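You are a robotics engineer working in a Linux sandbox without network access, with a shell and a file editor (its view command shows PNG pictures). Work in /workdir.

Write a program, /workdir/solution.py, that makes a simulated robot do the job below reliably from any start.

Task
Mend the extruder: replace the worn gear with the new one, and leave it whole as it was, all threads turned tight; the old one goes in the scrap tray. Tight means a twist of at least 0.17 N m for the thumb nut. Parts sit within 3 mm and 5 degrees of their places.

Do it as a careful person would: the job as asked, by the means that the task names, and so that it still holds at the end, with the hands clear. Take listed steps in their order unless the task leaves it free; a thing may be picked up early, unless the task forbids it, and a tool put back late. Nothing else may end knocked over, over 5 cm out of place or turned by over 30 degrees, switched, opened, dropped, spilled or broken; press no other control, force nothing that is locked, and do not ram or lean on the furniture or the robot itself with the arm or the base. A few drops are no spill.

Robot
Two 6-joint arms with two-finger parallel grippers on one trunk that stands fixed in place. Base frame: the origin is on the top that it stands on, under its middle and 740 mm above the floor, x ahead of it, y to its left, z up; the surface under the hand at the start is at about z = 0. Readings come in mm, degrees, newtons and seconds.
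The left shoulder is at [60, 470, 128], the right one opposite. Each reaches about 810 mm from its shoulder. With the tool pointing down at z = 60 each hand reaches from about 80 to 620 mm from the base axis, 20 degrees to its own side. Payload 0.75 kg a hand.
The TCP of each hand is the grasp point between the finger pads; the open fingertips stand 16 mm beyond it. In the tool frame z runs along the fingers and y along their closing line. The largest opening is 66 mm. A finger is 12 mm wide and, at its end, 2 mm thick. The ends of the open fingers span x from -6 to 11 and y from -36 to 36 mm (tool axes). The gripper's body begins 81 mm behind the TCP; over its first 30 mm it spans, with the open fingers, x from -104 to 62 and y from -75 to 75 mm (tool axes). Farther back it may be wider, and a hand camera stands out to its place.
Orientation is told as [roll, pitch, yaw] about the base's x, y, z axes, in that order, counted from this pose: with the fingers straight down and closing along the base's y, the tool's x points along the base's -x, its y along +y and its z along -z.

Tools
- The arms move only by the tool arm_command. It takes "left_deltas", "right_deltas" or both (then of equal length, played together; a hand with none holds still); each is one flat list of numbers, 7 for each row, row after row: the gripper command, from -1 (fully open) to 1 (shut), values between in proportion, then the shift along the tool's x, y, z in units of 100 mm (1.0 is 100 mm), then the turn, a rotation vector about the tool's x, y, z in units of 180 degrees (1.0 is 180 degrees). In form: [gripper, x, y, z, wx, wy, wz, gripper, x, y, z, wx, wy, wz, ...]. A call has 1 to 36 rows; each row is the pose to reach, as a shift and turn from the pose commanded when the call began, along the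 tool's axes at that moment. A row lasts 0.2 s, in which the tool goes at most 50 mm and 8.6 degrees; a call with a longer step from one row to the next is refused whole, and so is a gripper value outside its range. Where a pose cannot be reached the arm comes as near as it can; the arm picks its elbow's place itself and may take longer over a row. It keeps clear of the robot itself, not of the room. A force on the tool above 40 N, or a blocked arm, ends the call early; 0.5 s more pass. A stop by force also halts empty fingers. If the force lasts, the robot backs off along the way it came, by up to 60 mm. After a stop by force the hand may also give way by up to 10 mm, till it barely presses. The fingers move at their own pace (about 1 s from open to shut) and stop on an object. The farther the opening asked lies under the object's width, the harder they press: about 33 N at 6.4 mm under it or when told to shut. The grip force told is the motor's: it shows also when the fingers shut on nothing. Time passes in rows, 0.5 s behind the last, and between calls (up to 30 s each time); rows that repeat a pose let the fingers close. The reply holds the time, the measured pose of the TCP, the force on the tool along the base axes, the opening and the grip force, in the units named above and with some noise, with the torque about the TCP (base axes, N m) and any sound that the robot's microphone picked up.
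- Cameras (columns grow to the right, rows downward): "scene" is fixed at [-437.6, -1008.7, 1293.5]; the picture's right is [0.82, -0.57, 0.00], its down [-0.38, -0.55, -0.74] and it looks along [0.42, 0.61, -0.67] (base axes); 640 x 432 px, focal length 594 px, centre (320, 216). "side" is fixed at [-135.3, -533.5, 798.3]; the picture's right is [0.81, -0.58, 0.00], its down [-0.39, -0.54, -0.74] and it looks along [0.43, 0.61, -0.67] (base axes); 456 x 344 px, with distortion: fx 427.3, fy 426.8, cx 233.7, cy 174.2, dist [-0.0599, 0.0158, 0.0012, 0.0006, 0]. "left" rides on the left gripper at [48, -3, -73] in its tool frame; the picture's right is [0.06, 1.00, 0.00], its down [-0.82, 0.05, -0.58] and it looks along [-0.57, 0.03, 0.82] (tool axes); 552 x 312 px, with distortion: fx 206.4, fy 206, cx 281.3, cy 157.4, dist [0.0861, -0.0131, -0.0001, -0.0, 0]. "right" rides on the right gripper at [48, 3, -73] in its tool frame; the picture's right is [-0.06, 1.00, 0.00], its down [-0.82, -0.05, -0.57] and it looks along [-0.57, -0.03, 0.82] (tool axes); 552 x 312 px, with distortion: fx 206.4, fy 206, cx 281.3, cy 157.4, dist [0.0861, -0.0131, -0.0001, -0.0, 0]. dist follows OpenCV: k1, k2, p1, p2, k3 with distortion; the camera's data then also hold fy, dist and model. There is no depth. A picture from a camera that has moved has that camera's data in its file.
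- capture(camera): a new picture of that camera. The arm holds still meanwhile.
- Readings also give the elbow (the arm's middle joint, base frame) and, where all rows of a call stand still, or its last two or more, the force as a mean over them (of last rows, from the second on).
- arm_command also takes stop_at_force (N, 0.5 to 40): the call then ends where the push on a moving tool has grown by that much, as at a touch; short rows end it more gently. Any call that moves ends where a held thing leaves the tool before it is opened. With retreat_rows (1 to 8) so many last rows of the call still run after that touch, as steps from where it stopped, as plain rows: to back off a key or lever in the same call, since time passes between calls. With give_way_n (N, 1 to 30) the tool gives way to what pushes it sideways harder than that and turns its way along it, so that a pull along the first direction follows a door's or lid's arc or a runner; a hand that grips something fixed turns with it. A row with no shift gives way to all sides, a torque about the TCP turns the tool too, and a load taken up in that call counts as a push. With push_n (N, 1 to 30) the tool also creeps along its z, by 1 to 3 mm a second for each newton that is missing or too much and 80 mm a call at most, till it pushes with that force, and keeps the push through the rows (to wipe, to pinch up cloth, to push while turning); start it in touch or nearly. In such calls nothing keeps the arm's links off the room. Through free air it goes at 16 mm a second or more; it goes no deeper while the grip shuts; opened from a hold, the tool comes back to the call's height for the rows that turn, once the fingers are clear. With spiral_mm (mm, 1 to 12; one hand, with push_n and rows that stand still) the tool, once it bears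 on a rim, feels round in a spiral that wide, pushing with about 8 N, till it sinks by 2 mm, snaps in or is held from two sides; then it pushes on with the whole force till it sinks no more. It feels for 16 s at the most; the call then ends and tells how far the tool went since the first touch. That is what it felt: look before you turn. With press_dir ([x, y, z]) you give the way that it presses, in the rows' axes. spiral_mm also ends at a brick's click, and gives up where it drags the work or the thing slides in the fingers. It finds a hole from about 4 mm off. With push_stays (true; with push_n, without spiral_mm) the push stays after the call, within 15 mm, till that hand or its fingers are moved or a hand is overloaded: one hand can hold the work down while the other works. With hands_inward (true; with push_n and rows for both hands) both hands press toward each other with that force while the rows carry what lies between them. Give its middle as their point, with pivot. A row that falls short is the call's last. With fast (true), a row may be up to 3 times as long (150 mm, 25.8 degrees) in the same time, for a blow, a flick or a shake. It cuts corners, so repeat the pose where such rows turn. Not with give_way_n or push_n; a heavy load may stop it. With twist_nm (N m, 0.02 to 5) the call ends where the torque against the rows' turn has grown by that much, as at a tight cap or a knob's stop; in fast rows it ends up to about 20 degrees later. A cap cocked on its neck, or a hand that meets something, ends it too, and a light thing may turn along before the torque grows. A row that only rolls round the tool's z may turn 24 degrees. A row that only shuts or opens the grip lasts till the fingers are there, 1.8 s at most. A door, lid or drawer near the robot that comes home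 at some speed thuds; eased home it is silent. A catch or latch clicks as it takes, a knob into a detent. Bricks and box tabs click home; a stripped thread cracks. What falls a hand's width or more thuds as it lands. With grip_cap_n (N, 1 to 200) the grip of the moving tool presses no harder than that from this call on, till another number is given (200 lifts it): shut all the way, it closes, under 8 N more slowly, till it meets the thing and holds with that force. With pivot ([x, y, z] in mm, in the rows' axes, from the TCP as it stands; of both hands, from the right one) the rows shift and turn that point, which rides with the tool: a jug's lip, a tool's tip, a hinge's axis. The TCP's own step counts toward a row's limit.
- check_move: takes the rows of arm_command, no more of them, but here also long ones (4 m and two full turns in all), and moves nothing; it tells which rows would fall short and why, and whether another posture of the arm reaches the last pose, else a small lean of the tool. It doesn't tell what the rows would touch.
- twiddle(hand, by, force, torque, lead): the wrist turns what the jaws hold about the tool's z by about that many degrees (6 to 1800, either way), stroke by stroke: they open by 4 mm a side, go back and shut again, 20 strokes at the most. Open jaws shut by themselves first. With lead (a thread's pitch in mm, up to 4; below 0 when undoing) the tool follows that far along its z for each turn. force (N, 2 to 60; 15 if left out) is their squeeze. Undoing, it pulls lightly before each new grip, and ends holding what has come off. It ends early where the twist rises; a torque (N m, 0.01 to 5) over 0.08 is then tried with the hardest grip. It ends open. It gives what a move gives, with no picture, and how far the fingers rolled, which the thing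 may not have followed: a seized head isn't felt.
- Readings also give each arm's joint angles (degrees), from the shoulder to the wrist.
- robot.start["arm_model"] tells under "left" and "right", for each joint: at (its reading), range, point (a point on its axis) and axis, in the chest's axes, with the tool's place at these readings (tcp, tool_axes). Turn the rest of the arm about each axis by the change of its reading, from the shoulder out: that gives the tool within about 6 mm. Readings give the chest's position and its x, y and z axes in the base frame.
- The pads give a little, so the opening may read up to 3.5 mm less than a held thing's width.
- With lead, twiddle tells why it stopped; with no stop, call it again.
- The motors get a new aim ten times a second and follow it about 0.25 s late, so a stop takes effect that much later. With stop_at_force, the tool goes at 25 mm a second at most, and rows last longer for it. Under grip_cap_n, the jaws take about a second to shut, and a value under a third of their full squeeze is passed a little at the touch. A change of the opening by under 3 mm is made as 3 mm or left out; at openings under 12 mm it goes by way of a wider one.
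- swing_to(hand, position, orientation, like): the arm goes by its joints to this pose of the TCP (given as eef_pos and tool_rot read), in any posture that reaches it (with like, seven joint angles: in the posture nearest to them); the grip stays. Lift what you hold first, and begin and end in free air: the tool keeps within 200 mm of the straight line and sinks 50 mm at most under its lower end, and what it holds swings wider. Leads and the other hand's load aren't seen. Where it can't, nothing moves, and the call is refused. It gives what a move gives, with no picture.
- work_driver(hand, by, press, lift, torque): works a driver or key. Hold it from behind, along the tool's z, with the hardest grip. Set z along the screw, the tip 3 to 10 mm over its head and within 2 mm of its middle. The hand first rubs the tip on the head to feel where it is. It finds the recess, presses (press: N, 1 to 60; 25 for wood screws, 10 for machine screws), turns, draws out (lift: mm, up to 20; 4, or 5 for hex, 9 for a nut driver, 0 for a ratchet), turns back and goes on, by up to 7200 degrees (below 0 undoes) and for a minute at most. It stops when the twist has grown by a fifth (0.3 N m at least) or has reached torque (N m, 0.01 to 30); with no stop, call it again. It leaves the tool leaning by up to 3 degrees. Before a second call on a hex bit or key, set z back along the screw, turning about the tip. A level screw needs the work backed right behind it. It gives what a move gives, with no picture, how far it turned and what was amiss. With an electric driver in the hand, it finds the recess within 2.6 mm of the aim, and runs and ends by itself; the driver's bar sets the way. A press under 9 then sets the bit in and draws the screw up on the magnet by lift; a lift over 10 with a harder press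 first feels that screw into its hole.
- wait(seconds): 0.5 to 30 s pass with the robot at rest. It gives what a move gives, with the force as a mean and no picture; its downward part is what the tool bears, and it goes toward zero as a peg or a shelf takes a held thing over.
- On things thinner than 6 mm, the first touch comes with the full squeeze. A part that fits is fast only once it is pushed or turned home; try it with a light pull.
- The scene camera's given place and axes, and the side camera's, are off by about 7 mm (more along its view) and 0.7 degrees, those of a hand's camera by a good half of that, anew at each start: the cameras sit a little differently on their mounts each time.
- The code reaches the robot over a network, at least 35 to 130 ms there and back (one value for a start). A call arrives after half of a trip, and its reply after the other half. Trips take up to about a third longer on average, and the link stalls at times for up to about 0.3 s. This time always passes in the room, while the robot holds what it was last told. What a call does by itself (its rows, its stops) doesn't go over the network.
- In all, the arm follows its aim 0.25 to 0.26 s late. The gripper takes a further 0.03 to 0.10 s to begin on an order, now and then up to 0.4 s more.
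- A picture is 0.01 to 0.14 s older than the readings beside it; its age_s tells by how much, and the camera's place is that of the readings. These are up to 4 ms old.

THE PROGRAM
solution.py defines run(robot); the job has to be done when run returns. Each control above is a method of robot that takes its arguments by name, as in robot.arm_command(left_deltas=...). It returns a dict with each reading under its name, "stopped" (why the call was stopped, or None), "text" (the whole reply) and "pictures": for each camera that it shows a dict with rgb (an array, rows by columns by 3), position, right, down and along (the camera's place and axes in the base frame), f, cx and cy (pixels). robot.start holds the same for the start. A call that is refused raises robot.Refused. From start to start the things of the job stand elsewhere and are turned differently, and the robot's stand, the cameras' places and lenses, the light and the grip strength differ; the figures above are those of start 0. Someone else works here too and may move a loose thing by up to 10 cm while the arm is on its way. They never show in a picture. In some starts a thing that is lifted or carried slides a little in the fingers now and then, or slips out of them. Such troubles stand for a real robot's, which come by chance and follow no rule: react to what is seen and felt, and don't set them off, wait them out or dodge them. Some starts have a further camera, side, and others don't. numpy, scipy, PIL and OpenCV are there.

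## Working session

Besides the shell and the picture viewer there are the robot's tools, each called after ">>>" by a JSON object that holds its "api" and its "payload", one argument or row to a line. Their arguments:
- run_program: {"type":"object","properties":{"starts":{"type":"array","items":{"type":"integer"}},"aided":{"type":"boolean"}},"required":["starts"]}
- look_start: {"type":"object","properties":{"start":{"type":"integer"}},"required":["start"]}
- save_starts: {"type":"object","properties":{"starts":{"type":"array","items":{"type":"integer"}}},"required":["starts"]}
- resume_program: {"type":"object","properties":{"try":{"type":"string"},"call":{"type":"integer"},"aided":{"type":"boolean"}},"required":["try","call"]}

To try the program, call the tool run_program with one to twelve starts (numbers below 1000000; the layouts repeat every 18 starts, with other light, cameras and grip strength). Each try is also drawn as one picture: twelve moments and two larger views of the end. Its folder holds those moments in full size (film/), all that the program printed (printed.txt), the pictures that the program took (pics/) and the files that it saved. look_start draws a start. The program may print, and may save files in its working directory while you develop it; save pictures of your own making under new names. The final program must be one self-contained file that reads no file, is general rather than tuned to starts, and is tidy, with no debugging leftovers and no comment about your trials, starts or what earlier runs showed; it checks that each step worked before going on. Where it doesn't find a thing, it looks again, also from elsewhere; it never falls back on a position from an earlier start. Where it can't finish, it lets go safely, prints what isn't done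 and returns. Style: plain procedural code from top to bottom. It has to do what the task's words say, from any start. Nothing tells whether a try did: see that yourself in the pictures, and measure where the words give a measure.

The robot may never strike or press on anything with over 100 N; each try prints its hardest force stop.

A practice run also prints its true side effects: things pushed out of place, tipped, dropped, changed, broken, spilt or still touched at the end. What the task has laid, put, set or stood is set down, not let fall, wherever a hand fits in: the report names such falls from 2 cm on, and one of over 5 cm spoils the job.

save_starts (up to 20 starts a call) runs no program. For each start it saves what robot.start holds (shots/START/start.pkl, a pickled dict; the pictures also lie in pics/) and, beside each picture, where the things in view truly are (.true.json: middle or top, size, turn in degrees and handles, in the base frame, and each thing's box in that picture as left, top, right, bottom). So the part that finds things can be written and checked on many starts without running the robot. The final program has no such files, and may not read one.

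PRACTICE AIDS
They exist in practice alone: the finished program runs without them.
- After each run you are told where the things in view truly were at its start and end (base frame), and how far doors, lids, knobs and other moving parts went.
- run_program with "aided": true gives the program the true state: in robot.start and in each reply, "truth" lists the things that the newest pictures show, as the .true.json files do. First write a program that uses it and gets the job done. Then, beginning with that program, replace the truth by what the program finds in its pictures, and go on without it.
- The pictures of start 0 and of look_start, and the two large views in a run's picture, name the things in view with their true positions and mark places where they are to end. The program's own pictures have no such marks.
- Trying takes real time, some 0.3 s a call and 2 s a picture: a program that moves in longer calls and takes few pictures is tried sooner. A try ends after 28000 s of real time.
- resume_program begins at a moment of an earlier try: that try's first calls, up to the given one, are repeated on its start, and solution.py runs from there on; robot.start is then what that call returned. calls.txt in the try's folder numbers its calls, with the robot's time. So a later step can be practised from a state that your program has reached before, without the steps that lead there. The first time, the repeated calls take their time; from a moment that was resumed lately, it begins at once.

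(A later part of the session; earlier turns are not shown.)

View /workdir/pics/m.png

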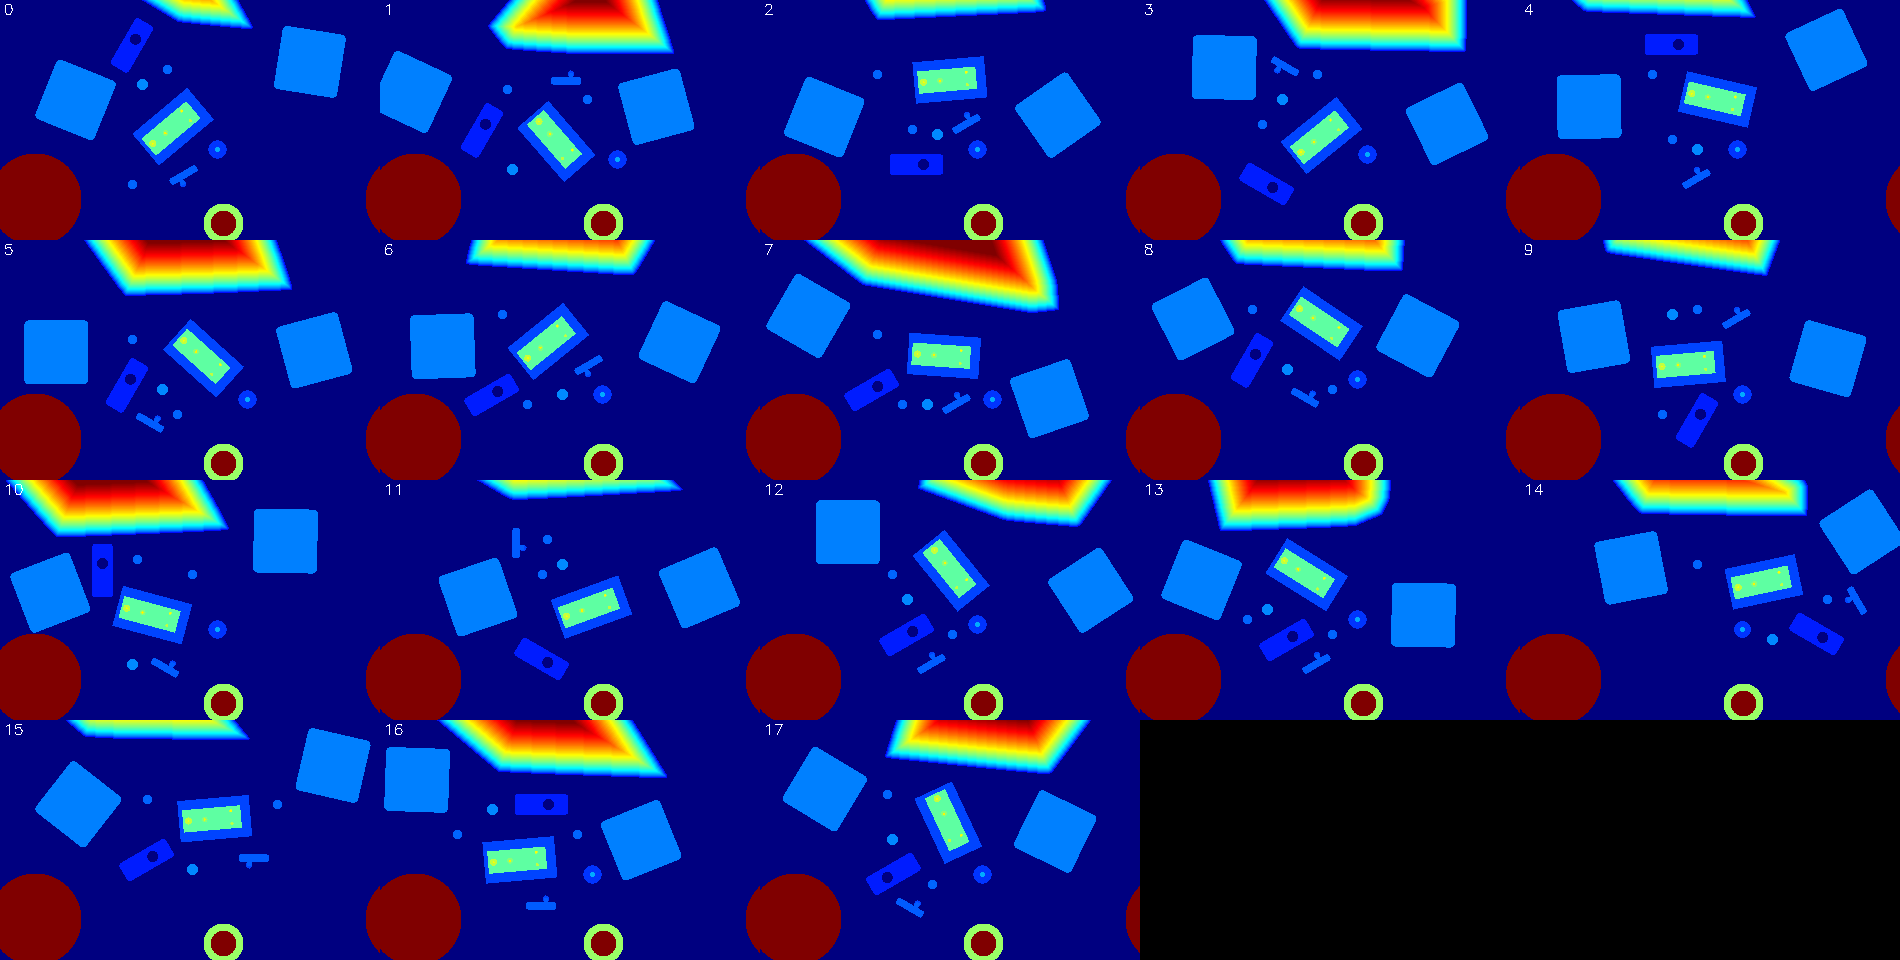

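```bash
cd /workdir; wc -l dev/*.py; cat dev/build.sh; cat dev/job.py
```

```text
    97 dev/arm.py
    17 dev/avg.py
    30 dev/base.py
     5 dev/blob.py
     2 dev/blob_.py
    36 dev/bundle.py
    32 dev/dbg.py
    60 dev/find.py
    22 dev/fing.py
    70 dev/fing2.py
    32 dev/hooks.py
   485 dev/job.py
    29 dev/kin.py
    12 dev/ld.py
    45 dev/lib4.py
    22 dev/mont.py
    35 dev/parts.py
    15 dev/plot.py
    10 dev/rect.py
    21 dev/rp.py
    11 dev/show.py
    15 dev/t1.py
    15 dev/t10.py
    14 dev/t11.py
     8 dev/t12.py
     9 dev/t13.py
    20 dev/t14.py
    20 dev/t15.py
    21 dev/t2.py
    16 dev/t3.py
    16 dev/t4.py
    10 dev/t5.py
     5 dev/t6.py
    25 dev/t7.py
    19 dev/t8.py
    20 dev/t9.py
   317 dev/vis.py
   191 dev/world.py
    28 dev/x1.py
    69 dev/x2.py
    28 dev/x3.py
    65 dev/x4.py
    41 dev/x5.py
     5 dev/x6.py
  2065 total
#!/bin/bash
cd /workdir; cat dev/vis.py dev/kin.py dev/parts.py dev/find.py dev/world.py dev/arm.py dev/hooks.py "$@" > solution.py; python3 -m py_compile solution.py
# ---------------------------------------------------------------- room for the hands

SHOULDER = {"left": np.array([60.0, 470.0]), "right": np.array([60.0, -470.0])}
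REACH = 550.0
SAFE = 132.0
PAD = 3.7

    """A step didn't work and may be tried anew."""

def other(hand):
    return "left" if hand == "right" else "right"

def stretch(hand, T):
    return np.linalg.norm(T[..., :2, 3] - SHOULDER[hand], axis=-1)

def wrist(hand, T):
    """How far the wrist is rolled from its middle when the tool points down."""
    out = T[..., :2, 3] - SHOULDER[hand]
    angle = np.arctan2(-T[..., 1, 0], -T[..., 0, 0]) - np.arctan2(out[..., 1], out[..., 0])
    return (np.degrees(angle) + 180) % 360 - 180

def hand_for(T):
    """The hand that does most of the work, unless that place is far for it and nearer for the other."""
    main = min(SIDE, key=lambda hand: stretch(hand, pose("extruder")))
    return main if stretch(main, T) < 530 else min(SIDE, key=lambda hand: stretch(hand, T))

def heights(skip):
    """How high things stand over each cell of the table."""
    H = S.leaflet.copy()
    for place, radius, height in (((0, 0), 50, 70), ((0, 0), 32, 900), (SHOULDER["left"], 115, 300),
                                  (SHOULDER["right"], 115, 300)):
        H = np.maximum(H, height * (np.linalg.norm(GRID - place, axis=2) < radius))
    for name, thing in S.thing.items():
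        if name not in skip and thing.state in ("loose", "fitted", "placed"):
            T = pose(name)
            xy = (GRID - T[:2, 3]) @ T[:2, :2]
            for s in thing.shape:
                H = np.maximum(H, (T[2, 3] + s["z"][1]) * inside(s, xy))
    return H.astype(np.float32)

def hand_points(opening):
    """Points on the fingers, the camera and the underside of the gripper's body."""
    box = lambda x0, x1, y, up: [(a, b, TIP - up) for a in np.linspace(x0, x1, int((x1 - x0) / 12) + 2)
                                 for b in np.linspace(-y, y, int(y / 6) + 2)]
    points = box(-104, 62, 75, 97) + box(30, 65, 25, 76)
    for up in (0, 15, 30, 45, 60, 80):
        points += box(-3 - 0.4 * up, 10 + 0.2 * up, opening / 2 + 3 + 0.5 * up, up)
    return np.array(points)

def room(poses, points, H):
    """For each pose of the tool, by how many mm its points clear all that stands."""
    P = np.einsum("nij,kj->nki", poses[:, :3, :3], points) + poses[:, None, :3, 3]
    clear = np.zeros(len(poses))
    for margin in (4, 9, 15, 22, 30):
        size = 2 * int(round(margin / CELL)) + 1
        wide = cv2.dilate(H, cv2.getStructuringElement(cv2.MORPH_ELLIPSE, (size, size)))[cell(P[..., :2])]
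        clear[((wide == 0) | (P[..., 2] > wide + min(margin, 12))).all(1)] = margin
    return clear

def free_spot(hand, name, shared):
    """A place on the table for the held part; a shared one is in reach of both hands."""
    part = S.thing[name]
    level = flat(0, 0, 0, yaw_of(inv(part.hold) @ frame(DOWN)))
    hold = inv(upright(*inv(part.hold)[:2, 3], part.tip, 0))
    xy = GRID[::5, ::5].reshape(-1, 2)
    xy = xy[(xy[:, 0] > 95) & (np.abs(np.linalg.norm(xy - SHOULDER[hand], axis=1) - 370) < REACH - 370)]
    tools = np.array([upright(0, 0, part.tip, yaw) for yaw in range(0, 360, 30)])[None].repeat(len(xy), 0)
    tools[..., :2, 3] = xy[:, None]
    tools = tools.reshape(-1, 4, 4)
    both = stretch(other(hand), tools) < REACH
    cost = np.linalg.norm(tools[:, :2, 3] - home(name)[:2, 3], axis=1) + 0.4 * np.abs(wrist(hand, tools))
    cost += 2 * np.maximum(stretch(hand, tools) - 480, 0) + 3 * np.maximum(170 - np.hypot(*tools[:, :2, 3].T), 0)
    cost += 1000 * (np.abs(wrist(hand, tools)) > 140)
    cost += 1000 * ~both + 2 * np.maximum(stretch(other(hand), tools) - 500, 0) if shared else 120 * both
    order = np.argsort(cost)[:6000]
    rim = np.vstack([outline(s, np.array([0, 0, 500.0]), 8)[0] for s in part.shape]) * [1, 1, 0]
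    points = np.vstack([hand_points(part.opening), carry(hold @ inv(level), np.vstack([rim, rim / 2]))])
    clear = room(tools[order], points, heights([name]))
    best = np.argmin(cost[order] + 15 * (30 - clear) + 2000 * (clear == 0))
    log('   spot', name, tools[order[best]][:2, 3], 'wrist', wrist(hand, tools[order[best]]), 'clear', clear[best], 'cost', cost[order[best]])
    return tools[order[best]] @ hold @ inv(level)

def grip(name, yaw):
    """The tool's pose on a part: round ones lie on its axis, the others amid its pads."""
    part = S.thing[name]
    return pose(name) @ upright(0, 0, part.tip, yaw) @ flat(-PAD if part.period else 0, 0, 0)

def grip_yaw(hand, name):
    part = S.thing[name]
    yaws = np.array(part.yaws if part.period or part.state != "loose" else range(0, 360, 15))
    tools = np.array([grip(name, yaw) for yaw in yaws])
    cost = np.abs(wrist(hand, tools)) + 1000 * (np.abs(wrist(hand, tools)) > 165)
    if part.state == "loose":
        skip = [name] + ["scrap tray", "spares tray"] * bool(part.floor)
        cost += 10 * (30 - room(tools, hand_points(part.opening), heights(skip)))
        if part.period:
            cost += np.abs(wrist(hand, home(name) @ inv(pose(name)) @ tools))
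    return yaws[cost.argmin()]

# ---------------------------------------------------------------- moving about and looking

def held_by(hand):
    return next((name for name, thing in S.thing.items() if thing.state == hand), None)

def mind_grip(hand, reply):
    """Notice when a carried part has left the fingers."""
    name = held_by(hand)
    if name and S.arm[hand].grip > 0.99 and width(hand) < S.thing[name].width - 5:
        lay(name, pose(name), 30, 30)
        raise Again(f"the {name} slipped out of the fingers")

def cross(hand, T):
    """Go to a pose by way of a height that clears the extruder."""
    if np.hypot(*gap(tool(hand), T)[:2]) > 10 or abs(gap(tool(hand), T)[5]) > 20:
        top = max(SAFE + TIP, T[2, 3])
        if tool(hand)[2, 3] < SAFE + TIP - 8:
            move(hand, raised(tool(hand), SAFE + TIP + 4 - tool(hand)[2, 3]), 15)
        move(hand, raised(T, top - T[2, 3]))
    if abs(gap(tool(hand), T)[2]) > 6:
        move(hand, T, 18)

def rest(hand):
    T = upright(250, 330 * SIDE[hand], 250, 0)
    if np.linalg.norm(gap(tool(hand), T)[:3]) > 30:
        cross(hand, T)

def hover(hand, xy, tip_z, yaw):
    """Stand over a place, or as near it as the arm reaches."""
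    rest(other(hand))
    out = xy - SHOULDER[hand]
    limit = np.sqrt(595 ** 2 - (tip_z + 88) ** 2)
    xy = SHOULDER[hand] + unit(out) * np.clip(np.linalg.norm(out), 190, limit)
    T = upright(max(xy[0], 150), xy[1], tip_z, yaw)
    roll_now = wrist(hand, T)
    cross(hand, T @ flat(0, 0, 0, roll_now - np.clip(roll_now, -160, 160)))
    return look(hand)

def fixed_views(pictures):
    return [(make_view(pictures[name]), camera_frame(pictures[name])) for name in ("scene", "side") if name in pictures]

def overview():
    """Fresh pictures from the fixed cameras, with the arms out of the way."""
    for hand in SIDE:
        rest(hand)
    return fixed_views({name: S.robot.capture(camera=name)["pictures"][name] for name in S.fixed})

def sweep():
    """Pictures of the whole table from the hands, one by one."""
    for hand, side in SIDE.items():
        for x, y in ((250, 330), (220, 180), (220, 30)):
            for yaw in (0, -90, 90):
                yield hover(hand, np.array([x, y * side]), 200, yaw)

def find(hand, name):
    """Make sure by a hand's camera where a thing stands, searching farther and farther afield."""
    thing = S.thing[name]
    if thing.state != "unseen":
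        xy = pose(name)[:2, 3]
        yaw = yaw_of(pose(name)) + 90 if name == "extruder" else 0
        yaw += 180 * (abs(wrist(hand, upright(*xy, 0, yaw))) > 140)
        for turn in (0, 80, -80, 180):
            view = hover(hand, xy, 175, yaw + turn)
            if observe(view, name) or search(view, name):
                return
    found = [item for view, cam in overview() for item in guesses(view, cam, name)]
    for score, T in sorted(found, key=lambda item: -item[0])[:3]:
        if score > 0.2 and search(hover(hand_for(T), T[:2, 3], 150, 0), name):
            return
    if not any(search(view, name) for view in sweep()):
        raise Again(f"the {name} is nowhere to be seen")

def survey():
    """Find the extruder and the trays roughly, then the extruder well."""
    S.fixed = [name for name in ("scene", "side") if name in S.robot.start["pictures"]]
    for hand in SIDE:
        move(hand, raised(tool(hand), max(240 - tool(hand)[2, 3], 0)))
    views = overview() + fixed_views(S.robot.start["pictures"])
    rough = {}
    for name in ("extruder", "scrap tray", "spares tray"):
        found = [(*item, k) for k, (view, cam) in enumerate(views) for item in guesses(view, cam, name)]
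        score, T, k = rough[name] = max(found, key=lambda item: item[0], default=(0, np.eye(4), 0))
        log('   rough', name, score, T[:2, 3], yaw_of(T), k)
        if score > 0.25:
            lay(name, T, 20, 6)
    hand = hand_for(pose("extruder"))
    if S.thing["extruder"].state == "unseen" or not search(hover(hand, pose("extruder")[:2, 3], 175, 0), "extruder"):
        S.thing["extruder"].state = "unseen"
        find(hand, "extruder")
    hand = hand_for(pose("extruder"))
    for turn in (45, 90):
        yaw = yaw_of(pose("extruder")) + turn
        observe(hover(hand, pose("extruder")[:2, 3], SAFE, yaw), "extruder")
    slopes_seen = []
    for view, cam in views:
        score, T = guesses(view, cam, "extruder")[0]
        T = min((T, T @ flat(0, 0, 0, 180)), key=lambda A: abs(gap(A, pose("extruder"))[5]))
        error = gap(T, pose("extruder"))[:2]
        if score > 0.25 and np.linalg.norm(error) < 80:
            slopes_seen.append(leaflet_heights(view, frame(p=[*error, 0]) @ cam))
    S.leaflet = max(slopes_seen, key=np.sum, default=S.leaflet)
    for name in ("scrap tray", "spares tray"):
        if S.thing[name].state == "unseen":
            find(hand, name)
    lay("new gear", pose("spares tray"), 25, 5, 4.0)

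# ---------------------------------------------------------------- taking and setting down

def confirm(hand, name):
    """Look at a thing close up, and give the step up if it is no longer there."""
    view = look(hand)
    if held_by(hand):
        observe_held(view, held_by(hand))
    if observe(view, name) is False:
        S.doubted.add(name)
        raise Again(f"the {name} is not where it was")
    return view

def make_sure(hand, name):
    if name in S.doubted or S.thing[name].state == "unseen":
        find(hand, name)
        S.doubted.discard(name)

def reach_for(hand, name):
    """Bring the open fingers round a part, looking on the way."""
    part = S.thing[name]
    subject = name if part.state == "loose" else "extruder"
    over = part.entry + 8 if subject == "extruder" else part.shape[0]["z"][1] + 18
    rest(other(hand))
    open_to(hand, part.opening)
    yaw = grip_yaw(hand, name)
    cross(hand, raised(grip(name, yaw), over + (20 if subject == "extruder" else 45)))
    confirm(hand, subject)
    move(hand, raised(grip(name, yaw), over), 10)
    confirm(hand, subject)
    settle(hand, raised(grip(name, yaw), over - 5), 1.5, 3)
    confirm(hand, subject)
    shift(hand, [0, 0, gap(tool(hand), grip(name, yaw))[2] + 3])
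    confirm(hand, subject)
    settle(hand, grip(name, yaw), 0.8, 0.7)
    if np.abs(gap(tool(hand), grip(name, yaw))[:3]).max() > 2.5:
        raise Again(f"the fingers can't get round the {name}")
    return yaw

def shut_on(hand, name):
    part = S.thing[name]
    open_to(hand, 0)
    if abs(width(hand) - part.width) > 2.5:
        open_to(hand, part.opening)
        S.doubted.add(name if part.state == "loose" else "extruder")
        raise Again(f"the fingers didn't shut on the {name} as they should")

def take(hand, name):
    """Grip a part and lift it off the table or its pins."""
    part = S.thing[name]
    reach_for(hand, name)
    hold = inv(tool(hand)) @ pose(name)
    hold[1, 3] = 0
    shut_on(hand, name)
    fitted, part.state, part.hold = part.state != "loose", hand, hold
    if fitted:
        loosen(S.thing["extruder"].slots, [1, 1, 1])
    lift(hand, name, part.entry + 4 if fitted else 8)

def lift(hand, name, by):
    start = tool(hand)[2, 3]
    shift(hand, [0, 0, by + 6], 2.5)
    log('   lifted', tool(hand)[2, 3] - start, 'of', by)
    shift(hand, [0, 0, 15])
    observe_held(look(hand), name)

def set_down(hand, name, T):
    """Lower the held part till it touches, let go and see that it lies there."""
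    part = S.thing[name]
    cross(hand, raised(T @ inv(part.hold), 35))
    observe_held(look(hand), name)
    move(hand, raised(T @ inv(part.hold), 16), 10)
    settle(hand, raised(T @ inv(part.hold), 6), 2.5, 2, 4)
    for _ in range(4):
        shift(hand, [0, 0, T[2, 3] - pose(name)[2, 3] - 10], 3, stop_at_force=3)
        if pose(name)[2, 3] < T[2, 3] + 2:
            break
    at = pose(name)
    log('   down', at[:3, 3])
    lay(name, at, 2, 3, T[2, 3])
    open_to(hand, part.opening)
    move(hand, raised(tool(hand), 55), 8)
    if not observe(look(hand), name):
        S.doubted.add(name)

def fetch(hand, name):
    """Get a part into this hand, by way of the other and the table if it is out of reach."""
    part = S.thing[name]
    if part.state == "loose":
        make_sure(hand if stretch(hand, pose(name)) < REACH else other(hand), name)
    if part.state not in SIDE and stretch(hand, pose(name)) > REACH + 5 * (part.state == "loose"):
        take(other(hand), name)
    if part.state == other(hand):
        set_down(other(hand), name, free_spot(other(hand), name, True))
        rest(other(hand))
        make_sure(hand, name)
    if part.state != hand:
        take(hand, name)

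# ---------------------------------------------------------------- the thumb nuts

STROKE = 270.0
STROKE_RISE = 0.6

def twist(hand):
    """The mean torque with which the work resists tightening."""
    return S.robot.wait(seconds=0.6)[hand + "_moment"][2]

def wind_back(hand, name, by, tip_z):
    """Open, roll back for the next stroke and shut on the nut again."""
    open_to(hand, S.thing[name].opening)
    roll(hand, by, float(np.clip(tip_z - tips(hand)[2], -1, 1)))
    shut_on(hand, name)

def unscrew(hand, name):
    part = S.thing[name]
    reach_for(hand, name)
    level = tips(hand)[2]
    roll(hand, wrist(hand, tool(hand)) + STROKE / 2)
    shut_on(hand, name)
    for stroke in range(1, 11):
        roll(hand, -STROKE, STROKE_RISE)
        if stroke < 10:
            wind_back(hand, name, STROKE, level + STROKE_RISE * stroke)
    part.state, part.hold = hand, inv(upright(0, 0, tips(hand)[2] - part.home[2] - 5.2, 0))
    loosen(S.thing["extruder"].slots, [2, 2, 1.5])
    lift(hand, name, 10)

def tighten(hand, name):
    """Run a nut that sits on its stud down, then turn it till it resists well above what is asked."""
    part = S.thing[name]
    open_to(hand, part.opening)
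    roll(hand, wrist(hand, tool(hand)) - STROKE / 2)
    seat = part.home[2] + part.tip
    level = max(tips(hand)[2], seat + 4.5)
    centred = lambda z: upright(*home(name)[:2, 3], z, yaw_of(tool(hand) @ frame(DOWN)))
    settle(hand, centred(level), 0.8, 0.8, 4)
    shut_on(hand, name)
    for stroke in range(1, 15):
        if roll(hand, STROKE, -STROKE_RISE, twist_nm=0.15)["stopped"]:
            open_to(hand, part.opening)
            roll(hand, wrist(hand, tool(hand)) - STROKE / 2)
            settle(hand, centred(seat + 0.5), 0.8, 0.8, 4)
            shut_on(hand, name)
            felt = []
            while len(felt) < 6 and max(felt, default=0) < 0.29:
                roll(hand, 4)
                felt.append(twist(hand))
            log('   felt', felt, 'stroke', stroke)
            if max(felt) >= 0.24:
                return
        wind_back(hand, name, wrist(hand, tool(hand)) - STROKE / 2, max(level - STROKE_RISE * stroke, seat))
    raise Again(f"the {name} doesn't get tight")

# ---------------------------------------------------------------- fitting parts

def off_home(name):
    return carry(inv(home(name)), pose(name)[:3, 3])

def tooth_phase(view, name):
    """Where the teeth of the held gear lie, in degrees of its own frame."""
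    angles = np.radians(np.arange(0, 360, 1.0))
    rim = np.c_[22.6 * np.cos(angles), 22.6 * np.sin(angles), np.full(360, 8.0)]
    uv = pixels(view["pic"], plane(carry(inv(camera(view["hand"])) @ pose(name), rim)))[None]
    light, shown = sample(view["log"], uv)[0].mean(1), sample(view["free"], uv)[0] > 0.99
    light = light - gaussian_filter1d(light, 5, mode="wrap")
    wave = (light * np.exp(30j * angles))[shown].sum()
    log('   phase', np.degrees(np.angle(wave)) / 30, abs(wave) / np.abs(light[shown]).sum())
    return np.degrees(np.angle(wave)) / 30

def press(hand, newtons, **options):
    return play(hand, [S.arm[hand].aim] * 8, push_n=newtons, **options)

def feel_down(hand, name, goal, to):
    """Lower the held part in small steps. Tells whether it got down to that height over its home."""
    stalls = 0
    while off_home(name)[2] > to and stalls < 4:
        height = off_home(name)[2]
        coax(hand, goal(height - 1.5))
        stalls = stalls + 1 if off_home(name)[2] > height - 0.3 else 0
        log('   at', off_home(name))
    return off_home(name)[2] <= to

def insert(hand, name):
    """Bring the held part over its pins and down to its seat."""
    part, turn = S.thing[name], 0.0
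    goal = lambda height: raised(home(name), height) @ flat(0, 0, 0, turn) @ inv(part.hold)
    if not part.period:
        yaw = min(part.yaws, key=lambda a: abs(wrist(hand, home(name) @ upright(0, 0, 0, a))))
        turn = yaw - yaw_of(inv(part.hold) @ frame(DOWN))
    rest(other(hand))
    cross(hand, goal(part.entry + 22))
    view = confirm(hand, "extruder")
    if name == "new gear":
        turn += (6 - tooth_phase(view, name) - turn + 6) % 12 - 6
    settle(hand, goal(part.entry + 5), 1, 1.5, 5)
    confirm(hand, "extruder")
    settle(hand, goal(part.entry + 1.5), 0.5, 0.8, 8)
    deep = {"new gear": 5.0, "lever": 8.0, "cover": 13.0, "knob": 9.5}.get(name, 7.5)
    if not feel_down(hand, name, goal, deep):
        log('   stalled', off_home(name)); snap(hand)
        press(hand, 6, spiral_mm=3)
    press(hand, 2 if "nut" in name else 14 if name == "knob" else 4)
    loosen(S.thing["extruder"].slots, [1, 1, 1])
    log('   seat', off_home(name))
    if off_home(name)[2] > (7 if "nut" in name else 2):
        lift(hand, name, part.entry - off_home(name)[2] + 4)
        raise Again(f"the {name} doesn't go down to its seat")
    part.state = "placed"

def inspect(hand, name):
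    """Look whether a part that was let go sits in its place."""
    part = S.thing[name]
    open_to(hand, 66)
    move(hand, raised(tool(hand), SAFE - tips(hand)[2]), 8)
    view = look(hand)
    observe(view, "extruder")
    bodies = in_view(view, name)
    doubt = np.diag(np.square([0.5, 0.5, 2.0, 1.5, 1.5, 0.7]))
    fit = fit_body(view, bodies, bodies[0][1], doubt, middle(name), "table", (8, 5, 3, 2, 1.5))
    note(view, name, fit, True, bodies[0][1])
    off = change(bodies[0][1], fit["T"], middle(name))
    if fit["good"] > 0.5:
        part.play = flat(off[0], off[1], 0) if part.period else np.eye(4)
    part.state = "fitted"

# ---------------------------------------------------------------- the job

def take_off(name):
    part, hand = S.thing[name], hand_for(home(name))
    if part.state == "fitted":
        make_sure(hand, "extruder")
        (unscrew if "nut" in name else take)(hand, name)
    if part.state in SIDE:
        set_down(part.state, name, free_spot(part.state, name, False))

def scrap(name):
    hand = min(SIDE, key=lambda h: stretch(h, pose("scrap tray")))
    if not held_by(hand) and not held_by(other(hand)):
        make_sure(hand_for(home(name)), "extruder")
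    fetch(hand, name)
    find(hand, "scrap tray")
    turn = yaw_of(inv(S.thing[name].hold) @ frame(DOWN))
    set_down(hand, name, flat(*pose("scrap tray")[:2, 3], 4.0, -turn))

def put_on(name):
    hand = hand_for(home(name))
    if S.thing[name].state != "placed":
        make_sure(hand, "extruder")
        fetch(hand, name)
        insert(hand, name)
    if "nut" in name:
        tighten(hand, name)
    inspect(hand, name)

def attempt(step, *what, tries=5):
    for k in range(tries):
        try:
            step(*what)
            checkpoint((step.__name__ + "_" + "".join(what)).replace(" ", ""))
            return
        except Again as trouble:
            log('!!', trouble)
            if k == tries - 1:
                raise

def run(robot):
    begin(robot)
    S.doubted = set()
    try:
        attempt(survey)
        for name in ("knob", "nut A", "nut B", "cover", "lever"):
            attempt(take_off, name)
        attempt(scrap, "worn gear")
        for name in ("new gear", "lever", "cover", "nut A", "nut B", "knob"):
            attempt(put_on, name)
    except Again as trouble:
        print("Not done:", trouble)
    for hand in SIDE:
        rest(hand)
```

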